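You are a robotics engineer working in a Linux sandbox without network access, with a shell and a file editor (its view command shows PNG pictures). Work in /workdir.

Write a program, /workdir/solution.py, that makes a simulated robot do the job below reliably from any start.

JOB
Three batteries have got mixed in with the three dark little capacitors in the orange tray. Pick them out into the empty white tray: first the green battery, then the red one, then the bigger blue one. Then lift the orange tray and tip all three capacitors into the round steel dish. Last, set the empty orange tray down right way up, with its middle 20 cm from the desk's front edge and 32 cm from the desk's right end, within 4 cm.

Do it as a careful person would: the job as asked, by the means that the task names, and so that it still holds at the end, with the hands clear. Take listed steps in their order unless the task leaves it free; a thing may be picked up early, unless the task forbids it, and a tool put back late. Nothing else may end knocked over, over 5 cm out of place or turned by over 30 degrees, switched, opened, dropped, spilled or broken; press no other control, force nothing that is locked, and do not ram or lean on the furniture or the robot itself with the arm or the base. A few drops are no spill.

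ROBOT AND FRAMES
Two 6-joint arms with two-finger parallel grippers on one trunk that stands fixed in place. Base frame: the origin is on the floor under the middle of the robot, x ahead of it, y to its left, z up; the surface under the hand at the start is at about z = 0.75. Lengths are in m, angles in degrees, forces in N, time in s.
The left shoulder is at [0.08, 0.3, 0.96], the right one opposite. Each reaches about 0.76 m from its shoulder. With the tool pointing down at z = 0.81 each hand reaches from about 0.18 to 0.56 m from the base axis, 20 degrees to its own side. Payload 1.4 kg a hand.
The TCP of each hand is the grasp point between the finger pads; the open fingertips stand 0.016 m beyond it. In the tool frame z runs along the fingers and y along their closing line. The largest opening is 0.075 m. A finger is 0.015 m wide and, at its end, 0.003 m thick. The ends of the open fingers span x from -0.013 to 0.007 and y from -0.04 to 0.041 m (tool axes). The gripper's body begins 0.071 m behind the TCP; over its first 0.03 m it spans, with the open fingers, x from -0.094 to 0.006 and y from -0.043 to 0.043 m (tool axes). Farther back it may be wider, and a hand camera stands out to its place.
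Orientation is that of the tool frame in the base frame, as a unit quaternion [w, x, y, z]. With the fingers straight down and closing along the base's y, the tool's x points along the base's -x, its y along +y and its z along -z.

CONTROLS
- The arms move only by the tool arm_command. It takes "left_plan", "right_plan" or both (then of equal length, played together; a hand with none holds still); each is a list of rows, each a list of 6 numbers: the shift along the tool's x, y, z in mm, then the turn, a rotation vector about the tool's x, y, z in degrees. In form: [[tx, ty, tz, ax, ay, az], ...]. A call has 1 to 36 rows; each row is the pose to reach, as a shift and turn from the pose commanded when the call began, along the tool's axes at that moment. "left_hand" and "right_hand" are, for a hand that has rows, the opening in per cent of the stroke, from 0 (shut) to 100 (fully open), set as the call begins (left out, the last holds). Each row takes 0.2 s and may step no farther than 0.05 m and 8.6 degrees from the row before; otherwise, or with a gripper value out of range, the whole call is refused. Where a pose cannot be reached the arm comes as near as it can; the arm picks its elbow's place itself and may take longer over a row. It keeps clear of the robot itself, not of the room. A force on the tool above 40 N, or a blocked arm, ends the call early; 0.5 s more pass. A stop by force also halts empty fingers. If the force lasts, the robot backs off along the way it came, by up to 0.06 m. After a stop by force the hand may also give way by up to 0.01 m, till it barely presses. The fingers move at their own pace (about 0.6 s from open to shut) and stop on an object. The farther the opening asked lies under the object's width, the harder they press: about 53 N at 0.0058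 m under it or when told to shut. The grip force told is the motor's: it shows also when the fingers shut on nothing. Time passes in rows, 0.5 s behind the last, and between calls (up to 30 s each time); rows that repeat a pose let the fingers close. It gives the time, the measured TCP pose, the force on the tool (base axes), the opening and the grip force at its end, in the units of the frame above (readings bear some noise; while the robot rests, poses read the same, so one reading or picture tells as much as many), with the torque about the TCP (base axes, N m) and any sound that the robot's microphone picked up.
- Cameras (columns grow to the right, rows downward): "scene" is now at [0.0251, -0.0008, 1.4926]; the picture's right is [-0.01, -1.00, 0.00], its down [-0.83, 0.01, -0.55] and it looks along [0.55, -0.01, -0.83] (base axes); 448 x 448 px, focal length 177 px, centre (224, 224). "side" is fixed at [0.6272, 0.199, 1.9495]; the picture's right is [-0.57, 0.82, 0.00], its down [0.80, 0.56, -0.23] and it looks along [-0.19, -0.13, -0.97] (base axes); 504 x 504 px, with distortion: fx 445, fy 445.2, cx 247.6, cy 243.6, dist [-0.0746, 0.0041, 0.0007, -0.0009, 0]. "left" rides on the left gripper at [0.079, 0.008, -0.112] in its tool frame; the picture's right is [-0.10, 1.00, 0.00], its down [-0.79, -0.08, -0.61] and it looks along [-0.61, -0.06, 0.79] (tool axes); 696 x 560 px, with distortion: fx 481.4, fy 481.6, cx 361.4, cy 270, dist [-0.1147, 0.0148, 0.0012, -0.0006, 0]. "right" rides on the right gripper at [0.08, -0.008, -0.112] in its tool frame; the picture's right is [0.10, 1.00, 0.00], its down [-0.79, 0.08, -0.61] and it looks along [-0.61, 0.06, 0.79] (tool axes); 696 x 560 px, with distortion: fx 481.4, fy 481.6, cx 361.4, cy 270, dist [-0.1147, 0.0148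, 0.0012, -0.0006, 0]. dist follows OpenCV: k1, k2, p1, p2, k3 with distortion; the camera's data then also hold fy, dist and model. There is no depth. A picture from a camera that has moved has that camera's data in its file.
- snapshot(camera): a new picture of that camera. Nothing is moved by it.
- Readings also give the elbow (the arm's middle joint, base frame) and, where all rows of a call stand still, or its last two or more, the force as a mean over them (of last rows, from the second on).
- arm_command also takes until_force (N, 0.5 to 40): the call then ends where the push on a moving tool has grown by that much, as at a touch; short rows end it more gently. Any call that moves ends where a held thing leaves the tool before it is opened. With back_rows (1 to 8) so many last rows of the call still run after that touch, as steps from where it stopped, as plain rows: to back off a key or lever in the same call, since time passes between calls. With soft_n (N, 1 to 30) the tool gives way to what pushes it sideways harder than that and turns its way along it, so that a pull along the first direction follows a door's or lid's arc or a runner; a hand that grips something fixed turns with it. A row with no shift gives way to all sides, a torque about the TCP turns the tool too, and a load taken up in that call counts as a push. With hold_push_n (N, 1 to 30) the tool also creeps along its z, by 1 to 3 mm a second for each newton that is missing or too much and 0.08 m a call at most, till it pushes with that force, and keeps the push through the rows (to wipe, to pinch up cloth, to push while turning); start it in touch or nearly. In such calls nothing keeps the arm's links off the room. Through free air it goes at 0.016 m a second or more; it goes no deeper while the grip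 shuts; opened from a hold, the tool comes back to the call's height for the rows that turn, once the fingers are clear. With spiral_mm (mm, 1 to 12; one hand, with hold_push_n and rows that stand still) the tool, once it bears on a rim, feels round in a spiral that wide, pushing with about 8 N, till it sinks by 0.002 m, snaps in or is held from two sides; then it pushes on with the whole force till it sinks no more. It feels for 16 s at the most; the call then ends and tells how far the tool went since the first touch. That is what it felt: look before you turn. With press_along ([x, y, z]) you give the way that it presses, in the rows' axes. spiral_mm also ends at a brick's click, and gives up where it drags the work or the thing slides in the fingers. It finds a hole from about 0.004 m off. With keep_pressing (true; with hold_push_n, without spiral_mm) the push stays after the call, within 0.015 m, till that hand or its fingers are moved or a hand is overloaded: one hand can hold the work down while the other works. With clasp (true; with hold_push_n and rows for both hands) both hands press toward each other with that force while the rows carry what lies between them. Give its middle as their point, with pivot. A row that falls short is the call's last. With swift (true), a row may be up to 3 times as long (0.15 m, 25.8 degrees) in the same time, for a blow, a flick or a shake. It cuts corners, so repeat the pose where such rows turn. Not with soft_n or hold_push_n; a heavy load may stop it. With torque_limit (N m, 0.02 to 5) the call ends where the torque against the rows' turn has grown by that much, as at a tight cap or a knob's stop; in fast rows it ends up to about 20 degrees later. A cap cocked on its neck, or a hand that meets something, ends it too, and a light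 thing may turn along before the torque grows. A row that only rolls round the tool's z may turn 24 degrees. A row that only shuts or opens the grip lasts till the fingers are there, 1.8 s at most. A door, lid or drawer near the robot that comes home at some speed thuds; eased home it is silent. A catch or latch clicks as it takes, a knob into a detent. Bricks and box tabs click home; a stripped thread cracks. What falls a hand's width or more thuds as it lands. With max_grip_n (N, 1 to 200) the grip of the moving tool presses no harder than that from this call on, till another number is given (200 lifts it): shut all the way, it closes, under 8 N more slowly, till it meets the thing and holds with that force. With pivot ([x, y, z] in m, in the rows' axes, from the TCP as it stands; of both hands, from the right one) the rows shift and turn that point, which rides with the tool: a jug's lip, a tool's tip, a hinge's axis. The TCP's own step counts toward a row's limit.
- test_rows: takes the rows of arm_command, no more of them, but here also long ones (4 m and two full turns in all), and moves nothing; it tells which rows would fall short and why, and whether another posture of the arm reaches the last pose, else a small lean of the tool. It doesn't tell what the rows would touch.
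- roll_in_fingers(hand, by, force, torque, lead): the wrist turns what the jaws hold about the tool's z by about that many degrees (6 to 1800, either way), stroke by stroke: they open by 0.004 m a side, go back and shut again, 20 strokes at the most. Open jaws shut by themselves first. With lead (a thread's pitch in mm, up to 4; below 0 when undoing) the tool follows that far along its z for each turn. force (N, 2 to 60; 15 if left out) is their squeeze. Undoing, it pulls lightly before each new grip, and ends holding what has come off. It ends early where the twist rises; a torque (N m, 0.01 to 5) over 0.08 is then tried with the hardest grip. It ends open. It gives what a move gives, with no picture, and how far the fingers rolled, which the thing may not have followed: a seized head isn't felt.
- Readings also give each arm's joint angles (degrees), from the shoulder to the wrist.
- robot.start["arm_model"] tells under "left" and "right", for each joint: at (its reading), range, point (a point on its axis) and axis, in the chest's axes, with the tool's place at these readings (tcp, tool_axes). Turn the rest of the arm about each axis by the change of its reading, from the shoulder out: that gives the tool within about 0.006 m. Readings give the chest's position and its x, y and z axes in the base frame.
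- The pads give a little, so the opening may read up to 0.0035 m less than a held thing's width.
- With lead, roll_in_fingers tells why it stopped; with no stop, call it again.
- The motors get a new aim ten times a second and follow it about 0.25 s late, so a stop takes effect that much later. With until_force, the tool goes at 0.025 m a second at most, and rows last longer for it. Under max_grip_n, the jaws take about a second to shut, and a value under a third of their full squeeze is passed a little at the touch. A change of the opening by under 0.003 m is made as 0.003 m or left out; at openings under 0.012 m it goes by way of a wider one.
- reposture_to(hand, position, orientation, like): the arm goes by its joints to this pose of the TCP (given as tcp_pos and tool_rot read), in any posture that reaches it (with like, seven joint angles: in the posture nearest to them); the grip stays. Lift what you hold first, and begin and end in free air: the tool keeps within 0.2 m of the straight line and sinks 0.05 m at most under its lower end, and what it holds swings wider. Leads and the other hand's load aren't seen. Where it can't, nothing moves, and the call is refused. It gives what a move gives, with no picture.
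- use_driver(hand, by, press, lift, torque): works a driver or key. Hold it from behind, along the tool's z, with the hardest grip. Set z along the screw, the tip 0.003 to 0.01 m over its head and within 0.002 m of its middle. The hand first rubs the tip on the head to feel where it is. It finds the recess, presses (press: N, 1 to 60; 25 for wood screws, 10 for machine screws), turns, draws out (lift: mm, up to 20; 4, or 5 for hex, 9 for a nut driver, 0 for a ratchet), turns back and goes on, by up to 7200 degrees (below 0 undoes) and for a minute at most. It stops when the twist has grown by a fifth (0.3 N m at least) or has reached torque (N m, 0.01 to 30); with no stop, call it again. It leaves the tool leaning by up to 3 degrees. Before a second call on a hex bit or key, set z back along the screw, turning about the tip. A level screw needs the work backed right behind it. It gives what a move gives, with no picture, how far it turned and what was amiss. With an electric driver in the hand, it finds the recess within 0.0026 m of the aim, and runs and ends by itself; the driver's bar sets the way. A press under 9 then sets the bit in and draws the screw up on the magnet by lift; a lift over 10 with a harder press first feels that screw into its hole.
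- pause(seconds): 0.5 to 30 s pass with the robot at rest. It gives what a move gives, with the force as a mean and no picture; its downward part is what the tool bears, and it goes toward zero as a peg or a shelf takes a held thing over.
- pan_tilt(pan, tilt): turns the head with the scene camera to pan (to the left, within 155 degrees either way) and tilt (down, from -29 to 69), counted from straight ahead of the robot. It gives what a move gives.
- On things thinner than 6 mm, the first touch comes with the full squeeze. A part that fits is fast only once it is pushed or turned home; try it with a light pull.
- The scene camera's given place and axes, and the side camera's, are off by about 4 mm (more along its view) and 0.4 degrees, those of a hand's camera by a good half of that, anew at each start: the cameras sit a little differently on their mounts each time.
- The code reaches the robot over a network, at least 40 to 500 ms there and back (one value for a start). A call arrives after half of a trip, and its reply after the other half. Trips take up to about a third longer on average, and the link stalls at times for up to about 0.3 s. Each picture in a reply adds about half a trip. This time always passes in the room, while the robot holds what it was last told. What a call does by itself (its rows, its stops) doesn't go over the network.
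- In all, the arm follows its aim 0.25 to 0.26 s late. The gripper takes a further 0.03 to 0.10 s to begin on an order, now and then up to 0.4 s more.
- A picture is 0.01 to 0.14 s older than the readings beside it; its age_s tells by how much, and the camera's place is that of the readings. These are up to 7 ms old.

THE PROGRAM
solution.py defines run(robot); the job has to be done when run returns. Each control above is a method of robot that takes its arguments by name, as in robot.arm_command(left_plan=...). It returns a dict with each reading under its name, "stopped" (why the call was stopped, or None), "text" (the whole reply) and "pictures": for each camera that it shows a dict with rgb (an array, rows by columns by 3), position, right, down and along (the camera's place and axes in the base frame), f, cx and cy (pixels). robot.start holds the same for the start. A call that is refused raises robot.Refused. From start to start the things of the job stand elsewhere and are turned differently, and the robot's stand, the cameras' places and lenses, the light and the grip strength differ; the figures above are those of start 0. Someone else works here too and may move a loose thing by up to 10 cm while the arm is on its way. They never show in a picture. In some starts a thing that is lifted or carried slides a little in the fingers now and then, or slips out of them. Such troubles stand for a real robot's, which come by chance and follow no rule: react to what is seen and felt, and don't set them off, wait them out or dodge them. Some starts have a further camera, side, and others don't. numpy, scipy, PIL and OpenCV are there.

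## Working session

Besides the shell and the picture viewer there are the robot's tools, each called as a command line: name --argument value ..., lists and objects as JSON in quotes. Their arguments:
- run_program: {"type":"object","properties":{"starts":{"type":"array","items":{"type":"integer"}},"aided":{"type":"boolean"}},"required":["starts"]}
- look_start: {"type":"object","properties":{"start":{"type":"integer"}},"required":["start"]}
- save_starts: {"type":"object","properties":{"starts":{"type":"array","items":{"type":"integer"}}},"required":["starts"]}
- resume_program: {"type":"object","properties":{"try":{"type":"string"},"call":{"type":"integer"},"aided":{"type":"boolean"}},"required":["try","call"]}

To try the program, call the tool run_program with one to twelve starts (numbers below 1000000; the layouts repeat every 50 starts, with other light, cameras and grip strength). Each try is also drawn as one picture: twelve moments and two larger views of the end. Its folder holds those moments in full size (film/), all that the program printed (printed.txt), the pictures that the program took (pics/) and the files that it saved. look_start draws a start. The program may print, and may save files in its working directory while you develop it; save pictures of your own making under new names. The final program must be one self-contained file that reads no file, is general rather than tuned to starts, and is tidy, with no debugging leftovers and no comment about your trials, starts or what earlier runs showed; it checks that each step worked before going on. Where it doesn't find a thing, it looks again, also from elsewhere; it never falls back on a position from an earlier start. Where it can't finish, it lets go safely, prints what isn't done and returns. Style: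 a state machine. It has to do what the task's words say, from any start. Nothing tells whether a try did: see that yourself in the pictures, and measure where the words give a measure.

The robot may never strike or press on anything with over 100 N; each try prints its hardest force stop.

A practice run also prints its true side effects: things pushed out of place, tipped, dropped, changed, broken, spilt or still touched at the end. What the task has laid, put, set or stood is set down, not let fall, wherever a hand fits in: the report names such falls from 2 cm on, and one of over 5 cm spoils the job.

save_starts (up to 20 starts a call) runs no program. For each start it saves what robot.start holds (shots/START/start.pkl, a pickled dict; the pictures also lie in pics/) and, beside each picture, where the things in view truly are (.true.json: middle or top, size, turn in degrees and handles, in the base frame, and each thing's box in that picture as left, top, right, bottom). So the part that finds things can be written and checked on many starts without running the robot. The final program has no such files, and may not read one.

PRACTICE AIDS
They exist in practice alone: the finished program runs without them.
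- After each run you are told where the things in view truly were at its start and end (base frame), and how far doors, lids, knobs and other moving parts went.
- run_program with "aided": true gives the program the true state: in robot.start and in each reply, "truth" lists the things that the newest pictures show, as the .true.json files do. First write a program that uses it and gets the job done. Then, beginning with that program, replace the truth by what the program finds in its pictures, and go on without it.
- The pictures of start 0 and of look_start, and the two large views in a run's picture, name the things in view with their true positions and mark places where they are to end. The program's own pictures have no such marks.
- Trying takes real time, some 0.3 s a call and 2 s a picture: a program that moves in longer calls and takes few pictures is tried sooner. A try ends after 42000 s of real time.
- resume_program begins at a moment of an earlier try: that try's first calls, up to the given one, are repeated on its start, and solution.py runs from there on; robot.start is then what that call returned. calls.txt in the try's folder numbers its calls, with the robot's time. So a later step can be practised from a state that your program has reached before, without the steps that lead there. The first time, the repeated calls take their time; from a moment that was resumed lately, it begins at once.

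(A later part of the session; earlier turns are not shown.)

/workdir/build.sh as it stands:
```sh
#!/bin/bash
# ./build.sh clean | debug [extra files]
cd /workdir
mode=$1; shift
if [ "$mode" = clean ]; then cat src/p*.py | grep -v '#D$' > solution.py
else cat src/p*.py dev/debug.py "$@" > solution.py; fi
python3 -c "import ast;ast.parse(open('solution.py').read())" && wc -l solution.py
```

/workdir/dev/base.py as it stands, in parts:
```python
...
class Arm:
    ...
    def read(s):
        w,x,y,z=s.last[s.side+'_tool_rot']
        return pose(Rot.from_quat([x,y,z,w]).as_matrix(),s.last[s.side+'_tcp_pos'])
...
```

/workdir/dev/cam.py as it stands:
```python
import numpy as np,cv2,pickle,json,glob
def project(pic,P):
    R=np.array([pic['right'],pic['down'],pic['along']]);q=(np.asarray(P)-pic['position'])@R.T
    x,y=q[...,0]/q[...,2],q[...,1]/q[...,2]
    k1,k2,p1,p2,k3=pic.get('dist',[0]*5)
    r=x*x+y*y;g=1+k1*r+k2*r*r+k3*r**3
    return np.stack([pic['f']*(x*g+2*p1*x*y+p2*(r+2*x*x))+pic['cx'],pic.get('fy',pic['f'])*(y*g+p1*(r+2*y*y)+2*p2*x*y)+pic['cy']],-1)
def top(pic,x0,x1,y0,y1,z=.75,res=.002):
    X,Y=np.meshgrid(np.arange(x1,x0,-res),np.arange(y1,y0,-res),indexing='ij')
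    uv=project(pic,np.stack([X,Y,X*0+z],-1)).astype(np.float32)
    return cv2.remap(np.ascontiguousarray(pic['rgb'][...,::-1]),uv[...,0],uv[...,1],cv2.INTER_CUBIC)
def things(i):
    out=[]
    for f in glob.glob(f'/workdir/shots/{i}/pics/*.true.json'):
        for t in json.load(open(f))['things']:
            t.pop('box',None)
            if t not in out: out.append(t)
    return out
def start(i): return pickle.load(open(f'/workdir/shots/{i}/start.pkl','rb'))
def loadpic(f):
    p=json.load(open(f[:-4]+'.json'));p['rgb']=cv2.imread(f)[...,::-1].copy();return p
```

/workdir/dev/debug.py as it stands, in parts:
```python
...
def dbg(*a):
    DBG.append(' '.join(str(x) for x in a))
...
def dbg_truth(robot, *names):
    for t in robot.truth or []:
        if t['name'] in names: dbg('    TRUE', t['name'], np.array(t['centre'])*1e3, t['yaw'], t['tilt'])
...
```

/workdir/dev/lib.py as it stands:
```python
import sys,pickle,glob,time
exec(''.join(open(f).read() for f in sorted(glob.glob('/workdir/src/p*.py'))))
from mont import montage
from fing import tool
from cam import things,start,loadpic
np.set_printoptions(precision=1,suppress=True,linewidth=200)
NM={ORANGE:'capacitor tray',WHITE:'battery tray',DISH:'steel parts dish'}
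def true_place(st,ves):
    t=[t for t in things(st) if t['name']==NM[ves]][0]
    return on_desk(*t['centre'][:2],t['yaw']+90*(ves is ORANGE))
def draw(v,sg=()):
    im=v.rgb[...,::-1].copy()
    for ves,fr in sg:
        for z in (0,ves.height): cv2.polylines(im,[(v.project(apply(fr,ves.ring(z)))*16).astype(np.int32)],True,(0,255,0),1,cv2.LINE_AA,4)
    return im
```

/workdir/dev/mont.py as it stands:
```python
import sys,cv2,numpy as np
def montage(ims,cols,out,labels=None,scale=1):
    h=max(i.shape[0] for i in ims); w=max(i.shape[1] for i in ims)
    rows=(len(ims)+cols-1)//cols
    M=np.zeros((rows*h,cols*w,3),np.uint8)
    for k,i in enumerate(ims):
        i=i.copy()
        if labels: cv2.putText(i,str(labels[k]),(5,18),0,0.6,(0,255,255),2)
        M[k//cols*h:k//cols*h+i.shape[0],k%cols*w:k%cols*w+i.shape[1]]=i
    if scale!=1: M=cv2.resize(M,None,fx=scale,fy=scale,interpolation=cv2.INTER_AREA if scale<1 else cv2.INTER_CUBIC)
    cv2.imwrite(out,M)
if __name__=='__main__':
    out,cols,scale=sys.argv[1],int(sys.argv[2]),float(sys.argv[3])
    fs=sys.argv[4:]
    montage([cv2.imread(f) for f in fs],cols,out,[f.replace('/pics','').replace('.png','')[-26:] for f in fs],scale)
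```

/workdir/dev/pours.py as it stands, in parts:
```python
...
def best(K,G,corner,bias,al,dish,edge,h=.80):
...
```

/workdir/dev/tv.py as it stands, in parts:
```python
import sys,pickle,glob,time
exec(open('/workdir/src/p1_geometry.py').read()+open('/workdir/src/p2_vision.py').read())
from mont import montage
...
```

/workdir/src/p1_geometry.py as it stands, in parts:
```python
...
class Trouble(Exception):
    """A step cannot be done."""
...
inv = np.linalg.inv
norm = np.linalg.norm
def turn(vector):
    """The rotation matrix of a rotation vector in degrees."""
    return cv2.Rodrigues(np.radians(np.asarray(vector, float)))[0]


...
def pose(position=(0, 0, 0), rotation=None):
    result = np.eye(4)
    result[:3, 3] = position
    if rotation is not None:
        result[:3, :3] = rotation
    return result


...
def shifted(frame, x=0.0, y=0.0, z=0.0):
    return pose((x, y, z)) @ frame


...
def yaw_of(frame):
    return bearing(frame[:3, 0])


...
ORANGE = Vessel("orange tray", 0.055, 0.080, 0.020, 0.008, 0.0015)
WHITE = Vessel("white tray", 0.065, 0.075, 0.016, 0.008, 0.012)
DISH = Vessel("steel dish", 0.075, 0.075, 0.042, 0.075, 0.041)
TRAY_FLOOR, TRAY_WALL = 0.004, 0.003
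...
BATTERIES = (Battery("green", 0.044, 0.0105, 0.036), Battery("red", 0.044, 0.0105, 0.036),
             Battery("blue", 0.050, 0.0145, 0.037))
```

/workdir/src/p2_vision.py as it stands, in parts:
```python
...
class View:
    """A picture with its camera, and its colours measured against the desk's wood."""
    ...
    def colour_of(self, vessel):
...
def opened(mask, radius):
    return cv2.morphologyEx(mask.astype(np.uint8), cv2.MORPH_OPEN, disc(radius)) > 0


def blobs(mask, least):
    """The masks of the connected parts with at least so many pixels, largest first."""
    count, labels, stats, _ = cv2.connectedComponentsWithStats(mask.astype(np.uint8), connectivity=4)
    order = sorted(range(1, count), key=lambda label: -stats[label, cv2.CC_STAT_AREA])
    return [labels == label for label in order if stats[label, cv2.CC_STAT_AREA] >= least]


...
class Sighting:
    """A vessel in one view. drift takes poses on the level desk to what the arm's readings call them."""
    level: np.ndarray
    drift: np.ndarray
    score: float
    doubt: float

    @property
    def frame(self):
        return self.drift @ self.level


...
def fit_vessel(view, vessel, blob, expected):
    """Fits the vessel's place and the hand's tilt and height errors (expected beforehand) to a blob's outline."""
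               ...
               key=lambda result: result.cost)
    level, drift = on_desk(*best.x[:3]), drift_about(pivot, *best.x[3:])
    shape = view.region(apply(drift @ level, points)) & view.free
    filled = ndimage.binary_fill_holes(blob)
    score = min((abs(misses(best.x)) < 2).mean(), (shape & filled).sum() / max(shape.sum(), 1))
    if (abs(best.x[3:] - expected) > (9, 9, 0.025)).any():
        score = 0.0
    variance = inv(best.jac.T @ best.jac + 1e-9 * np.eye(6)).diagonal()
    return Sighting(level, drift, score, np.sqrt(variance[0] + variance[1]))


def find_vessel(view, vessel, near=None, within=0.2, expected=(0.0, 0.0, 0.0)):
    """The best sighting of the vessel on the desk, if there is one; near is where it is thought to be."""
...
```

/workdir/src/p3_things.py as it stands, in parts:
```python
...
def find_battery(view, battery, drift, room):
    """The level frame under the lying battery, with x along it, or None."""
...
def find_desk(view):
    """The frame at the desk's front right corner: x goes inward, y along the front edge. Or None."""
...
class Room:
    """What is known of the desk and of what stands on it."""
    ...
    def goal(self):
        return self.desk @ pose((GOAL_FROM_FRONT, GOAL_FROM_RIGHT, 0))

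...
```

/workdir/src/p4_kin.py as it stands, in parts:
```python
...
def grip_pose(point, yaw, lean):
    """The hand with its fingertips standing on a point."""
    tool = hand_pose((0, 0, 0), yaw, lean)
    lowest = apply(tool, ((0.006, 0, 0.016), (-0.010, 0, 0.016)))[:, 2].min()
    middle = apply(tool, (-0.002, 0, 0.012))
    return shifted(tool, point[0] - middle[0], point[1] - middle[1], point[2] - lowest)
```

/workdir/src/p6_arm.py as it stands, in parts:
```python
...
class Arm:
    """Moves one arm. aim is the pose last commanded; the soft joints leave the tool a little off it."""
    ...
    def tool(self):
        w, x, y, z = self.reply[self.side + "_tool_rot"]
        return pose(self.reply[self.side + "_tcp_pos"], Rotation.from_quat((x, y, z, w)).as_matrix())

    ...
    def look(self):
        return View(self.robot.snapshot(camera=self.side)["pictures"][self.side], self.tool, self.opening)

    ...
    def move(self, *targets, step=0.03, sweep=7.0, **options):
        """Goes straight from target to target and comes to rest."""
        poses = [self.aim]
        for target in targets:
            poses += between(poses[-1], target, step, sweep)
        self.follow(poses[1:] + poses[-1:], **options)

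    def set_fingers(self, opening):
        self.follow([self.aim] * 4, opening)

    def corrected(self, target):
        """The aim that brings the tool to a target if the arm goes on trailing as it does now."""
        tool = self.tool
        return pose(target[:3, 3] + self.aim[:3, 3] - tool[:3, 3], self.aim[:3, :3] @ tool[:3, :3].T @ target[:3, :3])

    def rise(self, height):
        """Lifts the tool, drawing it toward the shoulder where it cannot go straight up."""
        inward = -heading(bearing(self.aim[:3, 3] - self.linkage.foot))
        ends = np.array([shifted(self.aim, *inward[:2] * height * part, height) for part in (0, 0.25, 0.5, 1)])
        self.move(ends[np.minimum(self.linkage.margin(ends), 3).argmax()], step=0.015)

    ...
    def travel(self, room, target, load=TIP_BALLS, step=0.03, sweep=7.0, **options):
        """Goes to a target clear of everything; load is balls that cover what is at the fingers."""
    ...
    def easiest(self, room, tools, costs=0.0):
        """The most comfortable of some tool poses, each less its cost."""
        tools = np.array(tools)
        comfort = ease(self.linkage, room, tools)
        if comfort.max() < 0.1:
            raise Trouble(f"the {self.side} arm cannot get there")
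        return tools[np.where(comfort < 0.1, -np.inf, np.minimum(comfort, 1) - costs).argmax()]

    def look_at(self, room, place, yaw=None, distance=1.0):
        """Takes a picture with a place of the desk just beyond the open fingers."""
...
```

```bash
cd /workdir; cut -c1-170 runs/006_start0/dbg.txt
```

```text
  #1 l n10 t2.6 aim[220. 460. 940.] lag[ 1.  -1.4 -1.6] [-0.1  0.2  0.1] w75.1 F[2.3 0.7 0.3] m22 
  #2 r n10 t5.2 aim[ 220. -460.  940.] lag[ 2.3 -4.6 -2. ] [ 0.1  0.2 -0.1] w75.1 F[ 3.8 -3.1  1.2] m22 
  #3 snap scene
[ 560.2 -194.   750. ]
lean 20 [ 11.6  48.8  78.6  36.6  12.3 -36.7]
  #4 r n18 t10.2 aim[ 530.2 -194.   790. ] lag[ 4.4 -2.   8.3] [-0.2 -1.  -0.7] w20.4 F[0.4 0.5 2.1] m50 
  #5 r n2 t11.2 aim[ 530.2 -194.   784. ] lag[ 3.  -1.9  8.2] [-0.1 -1.  -0.7] w20.4 F[-0.4 -0.5  1.7] m50 
  #6 r n2 t12.1 aim[ 530.2 -194.   778. ] lag[ 2.3 -1.1  7.3] [-0.2 -0.9 -0.5] w20.4 F[-2.  -0.2  1.5] m51 
  #7 r n2 t13.1 aim[ 530.2 -194.   772. ] lag[ 1.8 -0.8  6.5] [-0.3 -0.5 -0.3] w20.4 F[-0.8 -0.2  2.2] m51 
  #8 r n2 t14.1 aim[ 530.2 -194.   766. ] lag[ 3.2 -0.7  7. ] [-0.2 -0.8 -0.4] w20.4 F[0.9 0.4 3.3] m51 
  #9 r n2 t15.1 aim[ 530.2 -194.   760. ] lag[ 3.  -0.9  8.9] [-0.3 -0.7 -0.4] w20.4 F[-1.5  0.   3.1] m51 
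  #10 r n2 t16.0 aim[ 530.2 -194.   754. ] lag[ 3.  -0.9 14.6] [-0.3 -0.7 -0.4] w20.4 F[-1.4  0.1  5.5] m52 
  #11 r n2 t17.0 aim[ 530.2 -194.   748. ] lag[ 2.8 -1.1 20.2] [-0.3 -0.7 -0.4] w20.4 F[-2.5 -0.6  6.6] m52 
  #12 r n5 t18.6 aim[ 530.2 -194.   848. ] lag[-1.2 -1.  -5.4] [-0.6  1.  -0.3] w20.4 F[-1.7  0.1 -2.5] m41 
lean 50 [  4.2  36.7 110.6  -7.1  33.3 -33.4]
  #13 r n9 t21.0 aim[ 530.2 -194.   800. ] lag[0.7 0.  5.2] [-0.3 -0.5  0.3] w20.4 F[ 0.7 -0.1  1.2] m55 
  #14 r n2 t21.9 aim[ 530.2 -194.   794. ] lag[1.1 0.2 6. ] [-0.3 -0.5  0.3] w20.4 F[-0.7  0.5  1.2] m55 
  #15 r n2 t22.9 aim[ 530.2 -194.   788. ] lag[0.9 0.1 4.9] [-0.2 -0.3  0.3] w20.4 F[-0.1 -0.4  1.3] m55 
  #16 r n2 t23.9 aim[ 530.2 -194.   782. ] lag[ 2.  -0.2  5.9] [-0.3 -0.5  0.3] w20.4 F[ 0.7 -0.3  2.8] m55 
  #17 r n2 t24.9 aim[ 530.2 -194.   776. ] lag[ 2.4 -0.5  5.8] [-0.3 -0.5  0.3] w20.4 F[-2.9  0.3  2.7] m55 
  #18 r n2 t25.9 aim[ 530.2 -194.   770. ] lag[ 1.8 -0.5  5.1] [-0.3 -0.3  0.1] w20.4 F[-0.4 -0.8  1.8] m55 
  #19 r n2 t26.9 aim[ 530.2 -194.   764. ] lag[ 1.6 -0.6  6.9] [-0.2 -0.1  0.3] w20.4 F[-2.7 -0.2  3.6] m55 
  #20 r n2 t27.8 aim[ 530.2 -194.   758. ] lag[ 1.9  0.2 12.1] [ 0.2 -0.3  0.3] w20.4 F[-5.1 -0.2  7.3] m55 
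  #21 r n2 t28.8 aim[ 530.2 -194.   752. ] lag[ 1.6  1.  17.6] [ 0.9 -0.3  0.5] w20.0 F[-5.4 -1.5  9.8] m55 
  #22 r n5 t30.4 aim[ 530.2 -194.   852. ] lag[-3.5 -1.1 -6.6] [0.1 0.9 0.1] w20.4 F[ 0.5 -0.6 -1.9] m55 
lean 65 [  0.7  33.8 121.  -29.3  43.4 -26.1]
  #23 r n7 t32.4 aim[ 530.2 -194.   830. ] lag[3.1 0.8 4.1] [-0.3 -0.9  0.2] w20.4 F[-1.3 -0.9  3.1] m45 
  #24 r n2 t33.3 aim[ 530.2 -194.   824. ] lag[3.2 0.1 4.1] [-0.3 -0.9  0.1] w20.4 F[ 0.7 -0.5  2. ] m45 
  #25 r n2 t34.3 aim[ 530.2 -194.   818. ] lag[1.9 0.2 4.3] [-0.3 -0.7  0.1] w20.4 F[ 0.1 -0.1  2.6] m45 
  #26 r n2 t35.3 aim[ 530.2 -194.   812. ] lag[1.8 0.  4.1] [-0.3 -0.5  0.2] w20.4 F[0.  0.5 1.7] m45 
  #27 r n2 t36.3 aim[ 530.2 -194.   806. ] lag[ 1.9 -0.1  5.3] [-0.3 -0.7 -0. ] w20.4 F[-0.1  0.3  1.9] m45 
  #28 r n2 t37.2 aim[ 530.2 -194.   800. ] lag[ 1.9 -0.5  6.1] [-0.3 -0.6  0. ] w20.4 F[-0.4 -0.1  2.1] m45 
  #29 r n2 t38.2 aim[ 530.2 -194.   794. ] lag[ 0.8 -0.6  4.7] [-0.2 -0.3  0.1] w20.4 F[-0.7 -0.1  1.4] m45 
  #30 r n2 t39.2 aim[ 530.2 -194.   788. ] lag[ 0.7 -0.5  4.3] [-0.4 -0.2  0.1] w20.4 F[-2.4 -0.3  2.4] m45 
  #31 r n2 t40.2 aim[ 530.2 -194.   782. ] lag[ 1.  -0.8 10.1] [-0.2 -0.2  0. ] w20.4 F[-3.7 -0.2  6.9] m45 
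  #32 r n2 t41.1 aim[ 530.2 -194.   776. ] lag[ 2.6 -1.7 15.5] [ 0.1 -0.1 -1. ] w20.4 F[-6.6 -0.3 12.3] m45 
  #33 r n2 t42.1 aim[ 530.2 -194.   770. ] lag[ 4.3 -2.8 21.5] [ 0.3  0.1 -1.6] w20.4 F[-8.3 -0.7 17. ] m45 
  #34 r n5 t43.7 aim[ 530.2 -194.   870. ] lag[-4.4 -2.1 -6.8] [-0.1  1.  -0.6] w20.4 F[ 2.8  0.  -3.1] m45 
lean -45 [ 17.9  73.2  48.2  90.1 -33.9 -42.2]
  #35 r n20 t47.3 aim[ 460.2 -294.   810. ] lag[ 9.3 12.9 78.7] [13.6 -8.5 -1.5] w20.4 F[2.  0.  0.3] m-2 
```

View /workdir/runs/006_start0/film.png

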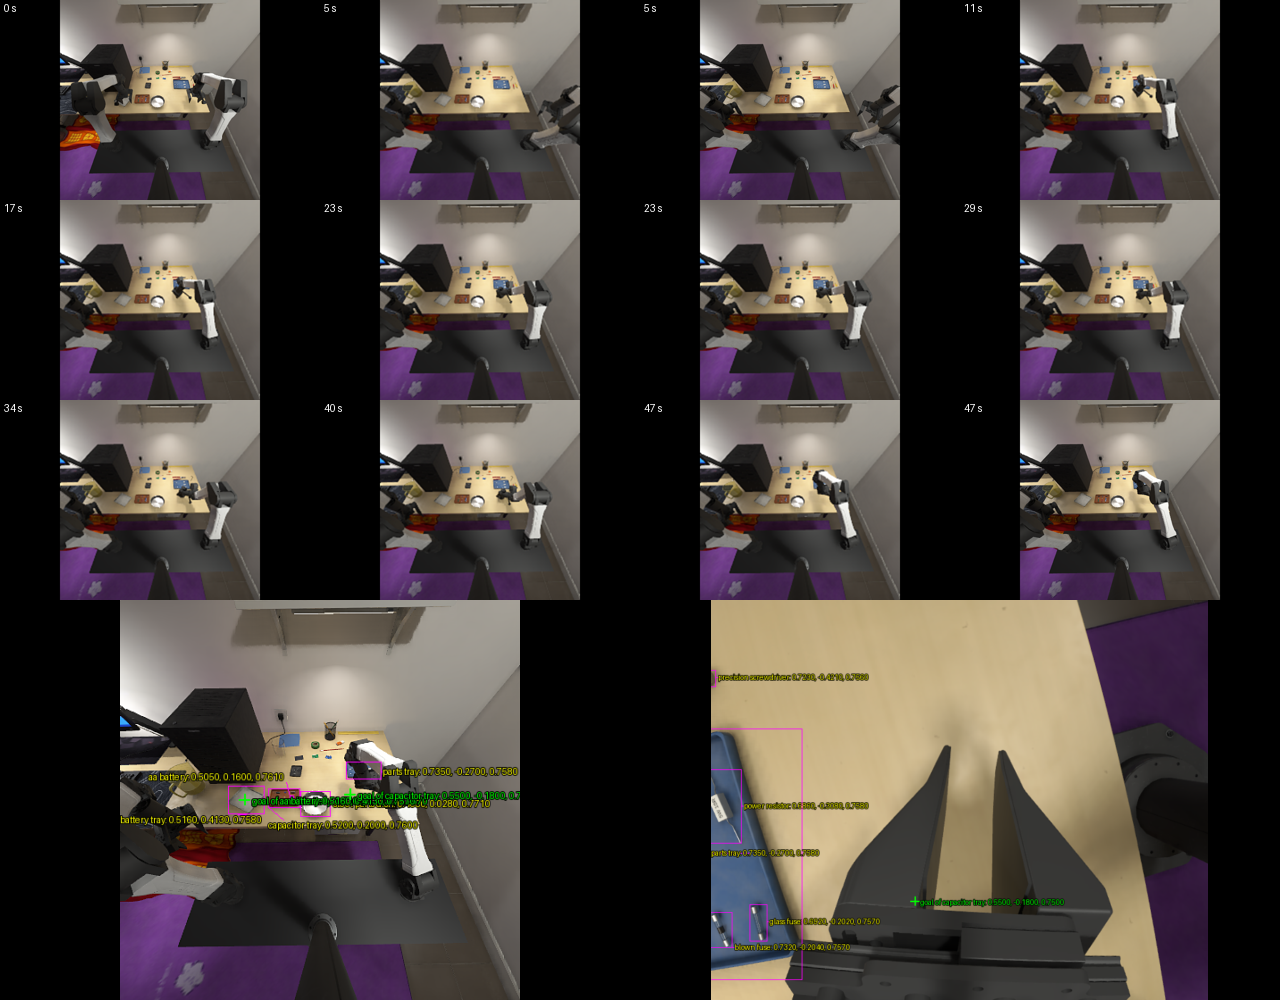

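```bash
cd /workdir; cat > src/p7_job.py <<'E'


# ---------------------------------------------------------------- the job

class Job:
    """The state machine. Each state does one step, checks it and returns the next state."""

    def __init__(self, robot):
        self.robot = robot
        self.left, self.right = Arm(robot, "left"), Arm(robot, "right")
        self.room = None
        self.sorted = {}
        self.battery = None
        self.hold = None

    def head_view(self):
        return View(self.robot.snapshot(camera="scene")["pictures"]["scene"])

    def sight(self, arm, view, vessel):
        sighting = find_vessel(view, vessel, self.room.places[vessel][:2, 3], 0.16, arm.errors)
        dbg("   sight", vessel.name, sighting and f"{sighting.level[:2,3]*1e3} yaw {yaw_of(sighting.level):.1f} s{sighting.score:.2f} d{sighting.doubt*1e3:.1f} e{sighting.errors*(1,1,1e3)}"); dbg_truth(self.robot, {ORANGE:'capacitor tray',WHITE:'battery tray',DISH:'steel parts dish'}[vessel])  #D
        if sighting is None or sighting.doubt > 0.005:
            return None
        self.room.places[vessel] = sighting.level
        if sighting.score > 0.85:
            arm.errors = sighting.errors
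        return sighting

    def inspect(self, arm, vessel):
        for _ in range(3):
            view = arm.look_at(self.room, self.room.places[vessel][:3, 3])
            sighting = self.sight(arm, view, vessel)
            if sighting:
                return view, sighting
        raise Trouble(f"the {vessel.name} is not found")

    def survey(self):
        for arm in (self.left, self.right):
            arm.move(arm.rest)
        view = self.head_view()
        self.room = Room(view, find_desk(view))
        dbg("room", self.room.goal[:2, 3] * 1e3, {v.name: p[:2, 3] * 1e3 for v, p in self.room.places.items()})  #D
        self.inspect(self.left, WHITE)
        return self.pick_battery

    def battery_grip(self, arm, frame):
        choices = np.array(list(itertools.product((0, 180), (15, 20, 25, 30, 35, 40))))
        tools = [frame @ grip_pose((0, 0, 0), yaw, lean) for yaw, lean in choices]
        return arm.easiest(self.room, tools, abs(choices[:, 1] - 22) / 60)

    def pick_battery(self):
        arm, room = self.left, self.room
        self.battery = battery = next(each for each in BATTERIES if each not in self.sorted)
        dbg("PICK", battery.name)  #D
        view, sighting = self.inspect(arm, ORANGE)
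        frame = find_battery(view, battery, sighting.drift, room)
        for _ in range(3):
            if frame is None:
                raise Trouble(f"the {battery.name} battery is not found")
            dbg("   battery", frame[:3, 3] * 1e3, yaw_of(frame))  #D
            hover = shifted(self.battery_grip(arm, frame), z=0.028)
            arm.travel(room, hover, opening=battery.diameter + 0.02)
            view = arm.look()
            self.sight(arm, view, ORANGE)
            before, frame = frame, find_battery(view, battery, arm.drift, room)
            if frame is not None and norm(frame[:3, 3] - before[:3, 3]) < 0.012:
                break
        dbg("   battery", frame[:3, 3] * 1e3, yaw_of(frame)); dbg_truth(self.robot, 'small battery', 'aa battery')  #D
        grip = self.battery_grip(arm, frame)
        self.hold = inv(frame) @ grip
        target = arm.drift @ grip
        aim = arm.corrected(target)
        arm.move(shifted(aim, z=0.022), shifted(aim, z=-0.004), step=0.008)
        dbg("   miss", (arm.tool - target)[:3, 3] * 1e3)  #D
        arm.set_fingers(0)
        if abs(arm.opening - battery.diameter) > 0.004:
            raise Trouble("missed")
        arm.rise(0.05)
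        return self.place_battery

    def slot(self, arm):
        tray = self.room.places[WHITE]
        yaw = yaw_of(inv(self.hold @ inv(arm.aim)) )
        tools, costs = [], []
        offset = (0.03, 0.0, -0.03)[BATTERIES.index(self.battery)]
        for swerve, ahead in itertools.product((-30, -15, 0, 15, 30), (-0.02, -0.01, 0)):
            frame = pose(tray[:3, 3] + (0, 0, TRAY_FLOOR), turn((0, 0, yaw + swerve))) @ pose((ahead, 0, 0))
            frame = shifted(frame, y=offset)
            tools.append(frame @ self.hold)
            costs.append(abs(swerve) / 50 + abs(ahead + 0.01) * 10)
        return arm.easiest(self.room, tools, np.array(costs))

    def place_battery(self):
        arm, room = self.left, self.room
        for _ in range(3):
            before = room.places[WHITE]
            arm.travel(room, shifted(self.slot(arm), z=0.04))
            self.sight(arm, arm.look(), WHITE)
            if norm((room.places[WHITE] - before)[:2, 3]) < 0.012:
                break
        target = arm.drift @ self.slot(arm)
        arm.move(shifted(target, z=0.022), step=0.01)
        arm.move(shifted(arm.corrected(target), z=-0.004), step=0.008)
        dbg("   miss", (arm.tool - target)[:3, 3] * 1e3)  #D
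        arm.set_fingers(self.battery.diameter + 0.012)
        arm.rise(0.05)
        self.sorted[self.battery] = None
        return self.pick_battery if len(self.sorted) < 3 else self.check_batteries

    def check_batteries(self):
        view, sighting = self.inspect(self.left, WHITE)
        for battery in BATTERIES:
            frame = find_battery(view, battery, sighting.drift, self.room)
            dbg("   check", battery.name, frame is not None and (frame[:3, 3] * 1e3, yaw_of(frame)))  #D
        return None


def run(robot):
    job = Job(robot)
    state = job.survey
    while state:
        try:
            state = state()
        except Trouble as trouble:
            print("Not done:", trouble)
            job.left.look(); job.head_view()
            return
E
python3 - <<'E'
import re
p='/workdir/src/p2_vision.py';s=open(p).read()
s=s.replace('''    drift: np.ndarray
    score: float''','''    drift: np.ndarray
    errors: np.ndarray
    score: float''')
s=s.replace("return Sighting(level, drift, score,","return Sighting(level, drift, best.x[3:], score,")
open(p,'w').write(s)
E
./build.sh debug
```

```text
898 solution.py
```

run_program --starts '[0,6]' --aided true

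```text
start 0: the program ran to its end; ended at 66 s after 48 calls; force stops 0; side effects: none; picture: runs/007_start0/film.png
truly, at the start (base frame, m): small battery middle [0.505, 0.24, 0.759], turned 0.0 degrees; battery tray middle [0.516, 0.413, 0.758], turned -27.0 degrees; small battery middle [0.505, 0.2, 0.759], turned 0.0 degrees; aa battery middle [0.505, 0.16, 0.761], turned 0.0 degrees; capacitor tray middle [0.52, 0.2, 0.76], turned -90.0 degrees; steel parts dish middle [0.468, 0.028, 0.771], turned 178.0 degrees; capacitor middle [0.555, 0.249, 0.759], turned -90.0 degrees; capacitor middle [0.558, 0.209, 0.758], turned -90.0 degrees; capacitor middle [0.555, 0.164, 0.76], turned -90.0 degrees; bare desk strip top [0.48, 0.07, 0.75], turned -90.0 degrees; power resistor middle [0.686, -0.308, 0.758], turned -84.0 degrees; glass fuse middle [0.692, -0.202, 0.757], turned -98.0 degrees; precision screwdriver middle [0.723, -0.421, 0.756], turned -6.0 degrees; power resistor middle [0.73, -0.31, 0.758], turned -89.0 degrees; parts tray middle [0.735, -0.27, 0.758], turned -92.0 degrees; precision screwdriver middle [0.733, -0.454, 0.756], turned 3.0 degrees
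truly, at the end (base frame, m): small battery middle [0.505, 0.442, 0.759], turned 1.0 degrees; battery tray middle [0.515, 0.412, 0.758], turned -27.0 degrees; small battery middle [0.505, 0.416, 0.759], turned 2.0 degrees; aa battery middle [0.5, 0.366, 0.761], turned 0.0 degrees; capacitor tray middle [0.52, 0.216, 0.76], turned -91.0 degrees; steel parts dish middle [0.468, 0.028, 0.771], turned 178.0 degrees; capacitor middle [0.556, 0.265, 0.759], turned -91.0 degrees; capacitor middle [0.558, 0.225, 0.758], turned -91.0 degrees; capacitor middle [0.555, 0.179, 0.76], turned -91.0 degrees; bare desk strip top [0.48, 0.07, 0.75], turned -90.0 degrees; case screw middle [0.702, 0.158, 0.756], turned 50.0 degrees; case screw middle [0.716, 0.147, 0.756], turned -50.0 degrees; computer tower middle [0.801, 0.517, 0.935], turned -90.0 degrees; screw tray middle [0.725, 0.15, 0.756], turned -94.0 degrees; plastic jug middle [0.584, 0.737, 0.818], turned -10.0 degrees; computer power button middle [0.655, 0.597, 1.121], slid to -0.0 (shut 0.0, open 0.002)
truly, parts that move: computer power button slides from 0 (shut) to 2 (open) mm: -0 at the start, -0 to -0 on the way, -0 at the end

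start 6: the program crashed; ended at 6 s after 3 calls; force stops 0; side effects: none; picture: runs/007_start6/film.png
truly, at the start (base frame, m): small battery middle [0.555, 0.14, 0.759], turned 0.0 degrees; battery tray middle [0.555, 0.314, 0.758], turned -138.0 degrees; small battery middle [0.555, 0.1, 0.759], turned 0.0 degrees; aa battery middle [0.555, 0.06, 0.761], turned 0.0 degrees; capacitor tray middle [0.57, 0.1, 0.76], turned -90.0 degrees; steel parts dish middle [0.647, -0.095, 0.771], turned -20.0 degrees; capacitor middle [0.605, 0.149, 0.759], turned -90.0 degrees; capacitor middle [0.605, 0.064, 0.76], turned -90.0 degrees; bare desk strip top [0.53, -0.03, 0.75], turned -90.0 degrees; power resistor middle [0.736, -0.408, 0.758], turned -84.0 degrees; parts tray middle [0.785, -0.37, 0.758], turned -92.0 degrees; power resistor middle [0.78, -0.41, 0.758], turned -89.0 degrees; plastic jug middle [0.634, 0.637, 0.818], turned -10.0 degrees; precision screwdriver middle [0.773, -0.521, 0.756], turned -6.0 degrees; case screw middle [0.752, 0.058, 0.756], turned 50.0 degrees
truly, at the end (base frame, m): small battery middle [0.555, 0.14, 0.759], turned 0.0 degrees; battery tray middle [0.555, 0.314, 0.758], turned -138.0 degrees; small battery middle [0.555, 0.1, 0.759], turned 0.0 degrees; aa battery middle [0.555, 0.06, 0.761], turned 0.0 degrees; capacitor tray middle [0.57, 0.1, 0.76], turned -90.0 degrees; steel parts dish middle [0.647, -0.095, 0.771], turned -20.0 degrees; capacitor middle [0.605, 0.149, 0.759], turned -90.0 degrees; capacitor middle [0.605, 0.064, 0.76], turned -90.0 degrees; bare desk strip top [0.53, -0.03, 0.75], turned -90.0 degrees
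Traceback (most recent call last):
  File "solution.py", line 896, in run
    (globals().get('experiment') or _run)(robot)
    ~~~~~~~~~~~~~~~~~~~~~~~~~~~~~~~~~~~~~^^^^^^^
  File "solution.py", line 859, in run
    state = state()
  File "solution.py", line 779, in survey
    self.inspect(self.left, WHITE)
    ~~~~~~~~~~~~^^^^^^^^^^^^^^^^^^
  File "solution.py", line 767, in inspect
    view = arm.look_at(self.room, self.room.places[vessel][:3, 3])
                                  ~~~~~~~~~~~~~~~~^^^^^^^^
KeyError: Vessel(name='white tray', half_x=0.065, half_y=0.075, height=0.016, corner=0.008, coloured_from=0.012)
```

```bash
cd /workdir; cut -c1-170 runs/007_start0/dbg.txt; cat runs/007_start6/dbg.txt; python3 dev/mont.py dev/m1.png 2 1.6 runs/007_start6/pics/003_scene.png runs/007_start0/pics/003_scene.png
```

```text
  #1 l n10 t2.6 aim[220. 460. 940.] lag[ 0.7 -2.4 -2.7] [-0.3  0.5 -0. ] w75.1 F[ 1.5  0.  -0.7] m22 
  #2 r n10 t5.3 aim[ 220. -460.  940.] lag[ 0.4 -3.3 -3.2] [0.4 0.8 0. ] w75.1 F[ 2.6 -1.6 -0.3] m22 
  #3 snap scene
room [ 560.1 -194. ] {'orange tray': array([530.7, 196.1]), 'white tray': array([522.9, 408.4]), 'steel dish': array([475. ,  22.9])}
  #4 l n10 t8.5 aim[470.1 402.3 872.6] lag[-4.2 -1.3 -1.4] [0.1 0.  0.4] w75.1 F[-6.7 -1.1  0.1] m34 
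  #5 snap left
   sight white tray [514.2 410. ] yaw 150.0 s0.92 d1.3 e[2.4 0.4 0.7]
    TRUE battery tray [516. 413. 758.] -27.0 0
PICK green
  #6 l n8 t10.9 aim[477.9 201.8 872.6] lag[-2.4  2.1  4.1] [-0.4 -0.3 -0. ] w75.1 F[-3.4  0.1  0.7] m33 
  #7 snap left
   sight orange tray [520.7 197. ] yaw 177.4 s0.98 d2.1 e[2.1 0.8 2.3]
    TRUE capacitor tray [520. 200. 760.] -90.0 0
   battery [503.9 237.7 754. ] -2.5991482028465813
  #8 l n4 t12.5 aim[497.9 238.  799.1] lag[ 2.1 -1.5  6.9] [-0.5 -0.7 -0.2] w30.3 F[ 0.4 -0.3  2.7] m62 
  #9 snap left
   sight orange tray [517.  200.7] yaw 177.8 s0.95 d0.6 e[ 2.  -0.1  0.6]
    TRUE capacitor tray [520. 200. 760.] -90.0 0
   battery [501.5 241.2 754. ] -2.1120829758301523
    TRUE small battery [505. 240. 759.] 0.0 0
    TRUE small battery [505. 200. 759.] 0.0 0
    TRUE aa battery [505. 160. 761.] 0.0 0
  #10 l n7 t14.8 aim[493.5 244.1 761. ] lag[ 2.6 -1.4 10.8] [-0.6 -0.8 -0.2] w30.3 F[-1.5  0.2  4.6] m68 
   miss [ 0.5  0.1 -0.1]
  #11 l n4 t16.4 aim[493.5 244.1 761. ] lag[ 3.2 -0.9 10.5] [-0.4 -0.9 -0.3] w8.9 F[-2.5  0.4  4.4] m68 
  #12 l n5 t18.0 aim[493.5 244.1 811. ] lag[-2.9 -1.2 -8.1] [-0.2  1.2 -0.3] w8.9 F[-0.2  0.  -2.5] m59 
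  #13 l n8 t20.1 aim[498.2 440.6 811.1] lag[-0.1  0.7  0.5] [ 0.5 -0.3  0.3] w8.9 F[-3.9 -1.7  0.3] m56 
  #14 snap left
   sight white tray [512.6 414.1] yaw 150.5 s0.92 d0.9 e[2.6 0.7 1.2]
    TRUE battery tray [516. 413. 758.] -27.0 0
  #15 l n3 t21.6 aim[496.2 446.5 794.5] lag[3.3 1.  6.4] [-0.2 -0.7  0. ] w8.9 F[-1.5 -0.6  1.5] m59 
  #16 l n6 t23.3 aim[492.8 445.5 762.1] lag[4.1 0.8 9.7] [-0.1 -0.7  0. ] w8.9 F[0.8 1.1 3.7] m62 
   miss [ 0.7 -0.2 -0.7]
  #17 l n4 t24.9 aim[492.8 445.5 762.1] lag[4.  1.7 9.8] [ 0.1 -0.7  0.2] w22.9 F[-2.5 -1.2  2.2] m62 
  #18 l n5 t26.5 aim[492.8 445.5 812.1] lag[-3.2 -1.1 -7.2] [-0.4  1.1  0.1] w22.9 F[-1.5  0.  -1.2] m55 
PICK red
  #19 l n10 t29.1 aim[464.2 206.4 872.6] lag[-1.1  1.   0.6] [-0.3 -0.1 -0.2] w75.1 F[-2.9  1.  -1. ] m35 
  #20 snap left
   sight orange tray [520.1 195.5] yaw 177.8 s0.98 d2.0 e[2.3 0.7 3.1]
    TRUE capacitor tray [520. 199. 760.] -90.0 0
   battery [501.5 196.4 754. ] -2.7416089892733426
  #21 l n4 t30.7 aim[495.5 196.7 799.1] lag[0.7 3.2 7.4] [-0.4 -0.4 -0.2] w30.0 F[0.  0.4 2.4] m61 
  #22 snap left
   sight orange tray [517.6 196.8] yaw 177.9 s0.94 d0.7 e[ 2.1 -0.3  1.2]
    TRUE capacitor tray [520. 199. 760.] -90.0 0
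   battery [500.5 197.8 754. ] -2.38817435590006
    TRUE small battery [506. 442. 759.] 1.0 30
    TRUE small battery [505. 200. 759.] 0.0 3
    TRUE aa battery [505. 158. 761.] 0.0 10
  #23 l n7 t33.0 aim[494.  196.2 760.8] lag[ 3.8  0.2 11.1] [-0.4 -0.7 -0. ] w30.0 F[0.1 1.3 4.2] m66 
   miss [ 3.2 -2.9 -0.4]
  #24 l n4 t34.5 aim[494.  196.2 760.8] lag[ 3.9 -0.8 10.9] [-0.6 -0.7 -0.2] w8.9 F[-2.4  1.1  4.1] m66 
  #25 l n5 t36.1 aim[494.  196.2 810.8] lag[-3.   0.5 -8.1] [-0.   1.3 -0.2] w8.9 F[ 0.3  0.8 -1.2] m58 
  #26 l n9 t38.5 aim[496.7 414.7 811.1] lag[-0.4  0.5  1.7] [ 0.5 -0.2  0.4] w8.9 F[-5.8 -1.2  0. ] m57 
  #27 snap left
   sight white tray [513.4 412.2] yaw 150.6 s0.75 d0.9 e[2.4 0.8 0.8]
    TRUE battery tray [516. 411. 758.] -27.0 0
  #28 l n3 t39.9 aim[497.6 414.4 794.2] lag[1.8 2.6 5.5] [-0.2 -0.7  0.3] w8.9 F[-0.6  0.   2. ] m62 
  #29 l n5 t41.5 aim[495.8 411.7 762.8] lag[3.3 1.4 9.1] [-0.1 -0.7  0.1] w8.9 F[0.  1.1 2.1] m66 
   miss [ 1.5 -1.3 -0.3]
  #30 l n4 t43.1 aim[495.8 411.7 762.8] lag[3.4 1.2 9. ] [-0.1 -0.7  0.1] w22.9 F[-0.9  1.   3.2] m66 
  #31 l n5 t44.6 aim[495.8 411.7 812.8] lag[-3.5 -1.2 -8.1] [-0.6  0.9  0.1] w22.9 F[ 1.  -0.3 -1.2] m58 
PICK blue
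  #32 l n9 t47.0 aim[464.8 202.6 872.6] lag[0.5 1.  0.8] [-0.5 -0.5 -0.1] w74.7 F[-4.1  1.2 -0.4] m35 
  #33 snap left
   sight orange tray [520.5 205.1] yaw 177.0 s0.99 d1.9 e[1.9 0.6 2.3]
    TRUE capacitor tray [520. 208. 760.] -90.0 0
   battery [511.4 157.6 754. ] -4.148975836733747
  #34 l n5 t48.9 aim[505.4 158.1 799.1] lag[0.5 0.5 6.1] [-0.3 -0.3 -0.3] w34.8 F[-0.9  0.2  1.7] m57 
  #35 snap left
   sight orange tray [519.7 205.5] yaw 177.3 s0.93 d1.0 e[ 2.2 -0.4  1.6]
    TRUE capacitor tray [520. 208. 760.] -90.0 0
   battery [512.6 158.5 754. ] -2.8235059994370286
    TRUE small battery [505. 443. 759.] 1.0 45
    TRUE small battery [505. 416. 759.] 2.0 8
    TRUE aa battery [505. 161. 761.] 0.0 56
  #36 l n7 t51.1 aim[506.4 159.5 762.6] lag[ 3.8 -0.3  9.7] [-0.6 -0.9 -0.3] w34.8 F[0.6 0.5 4. ] m58 
   miss [ 3.3 -0.9 -0.4]
  #37 l n4 t52.7 aim[506.4 159.5 762.6] lag[ 4.1 -0.7  9.8] [-0.6 -0.9 -0.3] w13.3 F[-2.   1.7  2.1] m58 
  #38 l n5 t54.3 aim[506.4 159.5 812.6] lag[-3.5  1.9 -8.6] [ 0.   1.1 -0.3] w12.9 F[ 0.2  0.1 -0.2] m54 
  #39 l n9 t56.7 aim[497.4 382.9 811.1] lag[-0.9  2.6  2.1] [ 0.5 -0.2  0.4] w12.9 F[-6.6 -1.5 -0.1] m59 
  #40 snap left
   sight white tray [518.5 398.5] yaw 60.5 s0.65 d0.7 e[ 7.9  4.4 -1.1]
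    TRUE battery tray [515. 414. 758.] -27.0 0
  #41 l n2 t57.9 aim[502.5 369.2 811.1] lag[-0.1  2.6  3.5] [ 0.1 -0.4  0.1] w12.9 F[-4.2 -1.5  0.8] m59 
  #42 snap left
   sight white tray None
    TRUE battery tray [515. 414. 758.] -27.0 0
  #43 l n3 t59.4 aim[502.8 370.9 794.6] lag[1.5 2.  7. ] [-0.3 -0.7  0. ] w12.9 F[-0.1  1.   2.3] m63 
  #44 l n6 t61.2 aim[501.3 368.9 761.6] lag[ 3.1  1.9 10. ] [-0.4 -0.9 -0.1] w13.3 F[-2.2  0.6  3.9] m67 
   miss [ 1.6 -0.1 -1. ]
  #45 l n4 t62.8 aim[501.3 368.9 761.6] lag[ 3.6  2.4 10. ] [ 0.1 -0.9 -0. ] w26.3 F[-0.7  0.5  3.2] m67 
  #46 l n5 t64.3 aim[501.3 368.9 811.6] lag[-3.3  1.2 -6.1] [-0.1  1.  -0. ] w26.3 F[ 0.7  0.5 -1.2] m59 
  #47 l n4 t65.7 aim[465.6 392.9 872.6] lag[-5.1 -3.  -6.7] [-0.2  1.  -0.6] w75.1 F[-0.2 -0.9 -2.4] m35 
  #48 snap left
   sight white tray [512.7 411.2] yaw 150.5 s0.91 d1.3 e[2.4 0.2 1.8]
    TRUE battery tray [515. 412. 758.] -27.0 0
   check green (array([501.7, 442.1, 754. ]), np.float64(-0.8637747443242837))
   check red (array([500.7, 416. , 754. ]), np.float64(0.5533717684530745))
   check blue (array([504.3, 365.7, 754. ]), np.float64(-3.2580678127230054))
  #1 l n10 t2.7 aim[220. 460. 940.] lag[ 2.2  0.5 -1.4] [0.1 0.5 0.2] w74.9 F[1.6 3.  1.1] m22 
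  #2 r n10 t5.6 aim[ 220. -460.  940.] lag[ 1.7 -1.   0.1] [-0.4 -0.1  0.1] w74.9 F[ 2.3 -0.9  1.5] m22 
  #3 snap scene
room [ 612.9 -278. ] {'orange tray': array([581.1, 105.7]), 'steel dish': array([655.4, -89.5])}[ WARN:0@0.014] global loadsave.cpp:275 findDecoder imread_('runs/007_start6/pics/003_scene.png'): can't open/read file: check file path/integrity
[ WARN:0@0.015] global loadsave.cpp:275 findDecoder imread_('runs/007_start0/pics/003_scene.png'): can't open/read file: check file path/integrity
Traceback (most recent call last):
  File "/workdir/dev/mont.py", line 15, in <module>
    montage([cv2.imread(f) for f in fs],cols,out,[f.replace('/pics','').replace('.png','')[-26:] for f in fs],scale)
    ~~~~~~~^^^^^^^^^^^^^^^^^^^^^^^^^^^^^^^^^^^^^^^^^^^^^^^^^^^^^^^^^^^^^^^^^^^^^^^^^^^^^^^^^^^^^^^^^^^^^^^^^^^^^^^^^
  File "/workdir/dev/mont.py", line 3, in montage
    h=max(i.shape[0] for i in ims); w=max(i.shape[1] for i in ims)
  File "/workdir/dev/mont.py", line 3, in <genexpr>
    h=max(i.shape[0] for i in ims); w=max(i.shape[1] for i in ims)
          ^^^^^^^
AttributeError: 'NoneType' object has no attribute 'shape'
```

```bash
cd /workdir; ls runs/007_start6/pics runs/007_start0/pics | tr '\n' ' '; cat > dev/rp.py <<'E'
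from lib import *
def load(run):
    return pickle.load(open(f'/workdir/runs/{run}/log.pkl','rb'))
def views(run):
    """call number -> View"""
    st,calls=load(run);last=st;out={}
    for i,(name,kw,r) in enumerate(calls,1):
        if name=='snapshot':
            c=kw['camera'];p=r['pictures'][c]
            out[i]=(lambda p=p,c=c,last=last:View(p) if c in('scene','side') else View(p,tool(last,c),last[c+'_grip_width']))
        elif 'left_tcp_pos' in r: last=r
    return out
def truth_at(run,i):
    return load(run)[1][i-1][2].get('truth')
E
cd dev; python3 - <<'E'
from rp import *
a=views('007_start6')[3]();V=views('007_start0')
ims=[]
for v in (a,V[27](),V[40](),V[42]()):
    im=v.rgb[...,::-1].copy();m=im.copy();m[opened(v.colour_of(WHITE),1)]=(255,0,0);m[v.wood]=(0,120,120)
    if v is a: im,m=[cv2.resize(x[120:300,40:260],None,fx=3,fy=3) for x in (im,m)]
    ims+=[im,m]
montage(ims,4,'m1.png',scale=.65)
E
```

```text
runs/007_start0/pics: 000_left.json 000_left.png 000_right.json 000_right.png 000_scene.json 000_scene.png 000_side.json 000_side.png 004_scene.json 004_scene.png 006_left.json 006_left.png 009_left.json 009_left.png 011_left.json 011_left.png 017_left.json 017_left.png 025_left.json 025_left.png 027_left.json 027_left.png 033_left.json 033_left.png 041_left.json 041_left.png 043_left.json 043_left.png 049_left.json 049_left.png 052_left.json 052_left.png 059_left.json 059_left.png  runs/007_start6/pics: 000_left.json 000_left.png 000_right.json 000_right.png 000_scene.json 000_scene.png 000_side.json 000_side.png 004_scene.json 004_scene.png 
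```

View /workdir/dev/m1.png

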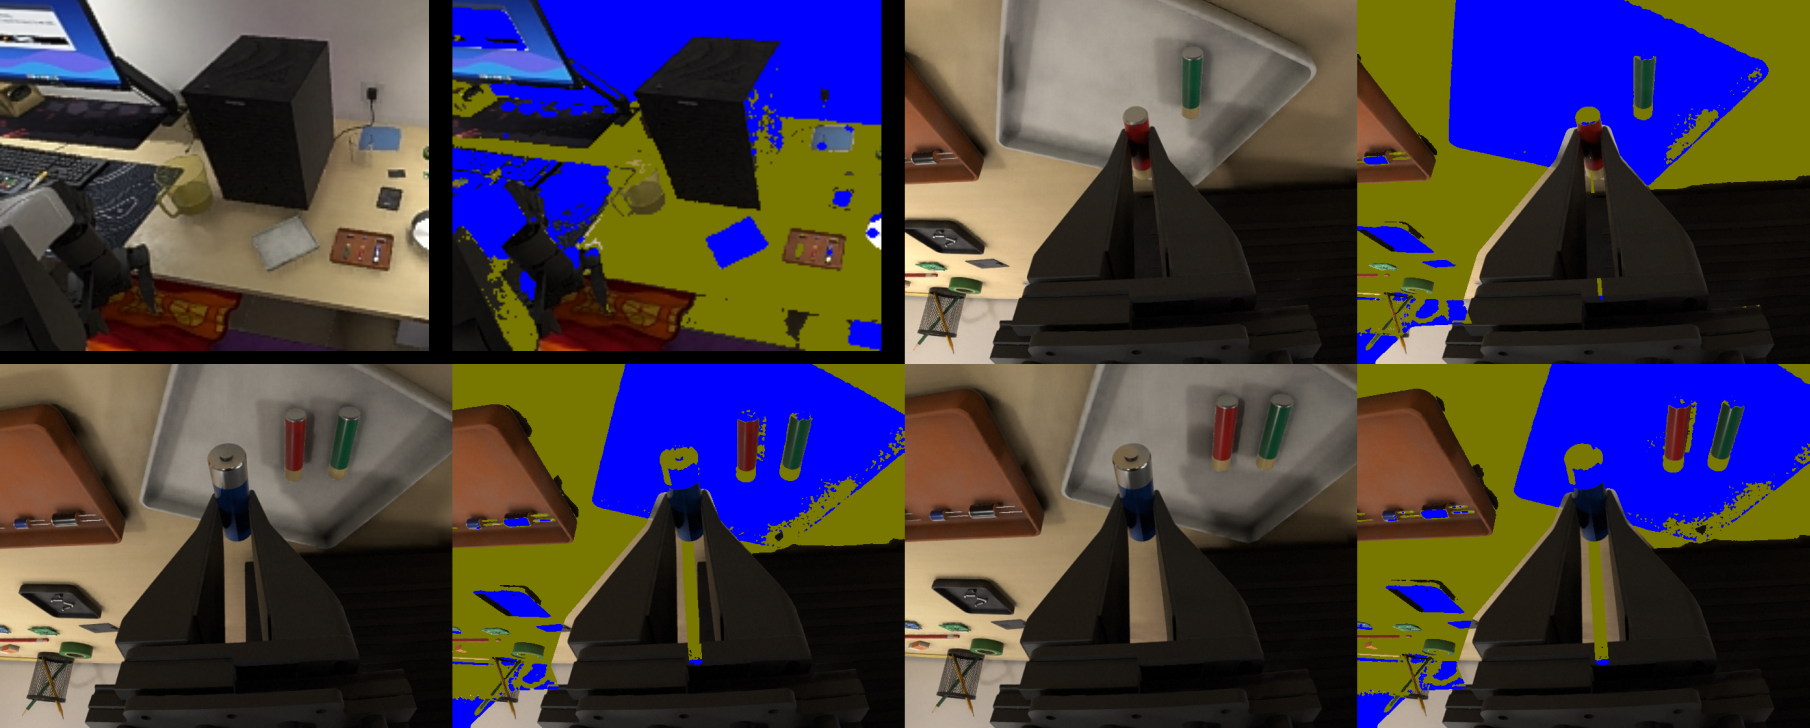

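```bash
cd /workdir/dev; python3 - <<'E'
from rp import *
a=views('007_start6')[3]();V=views('007_start0')
m=opened(a.colour_of(WHITE),1);B=blobs(m,150);print(len(B),[b.sum() for b in B]);b=[b for b in B if b[243,186]][0];s=fit_vessel(a,WHITE,b,np.zeros(3));print(s.score,s.doubt,s.level[:2,3]*1e3,np.percentile(a.light[b],(15,85))*100)
print(find_desk(a)[:3,3]*1e3,yaw_of(find_desk(a)))
vs=[V[40](),V[5]()]
for st in (5,6,12,46):
    for tag,cam,r in pickle.load(open(f'../runs/005_start{st}/log.pkl','rb'))[2:3]:
        vs.append(View(r['pictures'][cam],tool(r['read'],cam),r['read'][cam+'_grip_width']))
ims=[cv2.applyColorMap(np.clip((v.blue+.2)/.6*255,0,255).astype(np.uint8),cv2.COLORMAP_TURBO)[:330] for v in vs]
bar=cv2.applyColorMap(np.tile(np.linspace(0,255,600).astype(np.uint8),(14,1)),cv2.COLORMAP_TURBO);bar[:,::100]=255;ims[0][-14:,:600]=bar
montage(ims,3,'m1.png',scale=.8)
E
```

```text
13 [np.int64(78681), np.int64(19851), np.int64(3375), np.int64(2342), np.int64(1457), np.int64(890), np.int64(830), np.int64(754), np.int64(597), np.int64(543), np.int64(478), np.int64(382), np.int64(174)]
0.7697262479871175 0.002539605006684535 [565.  318.7] [64.1 77.6]
[ 412.9 -598.   750. ] -1.90833280887811e-14
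```

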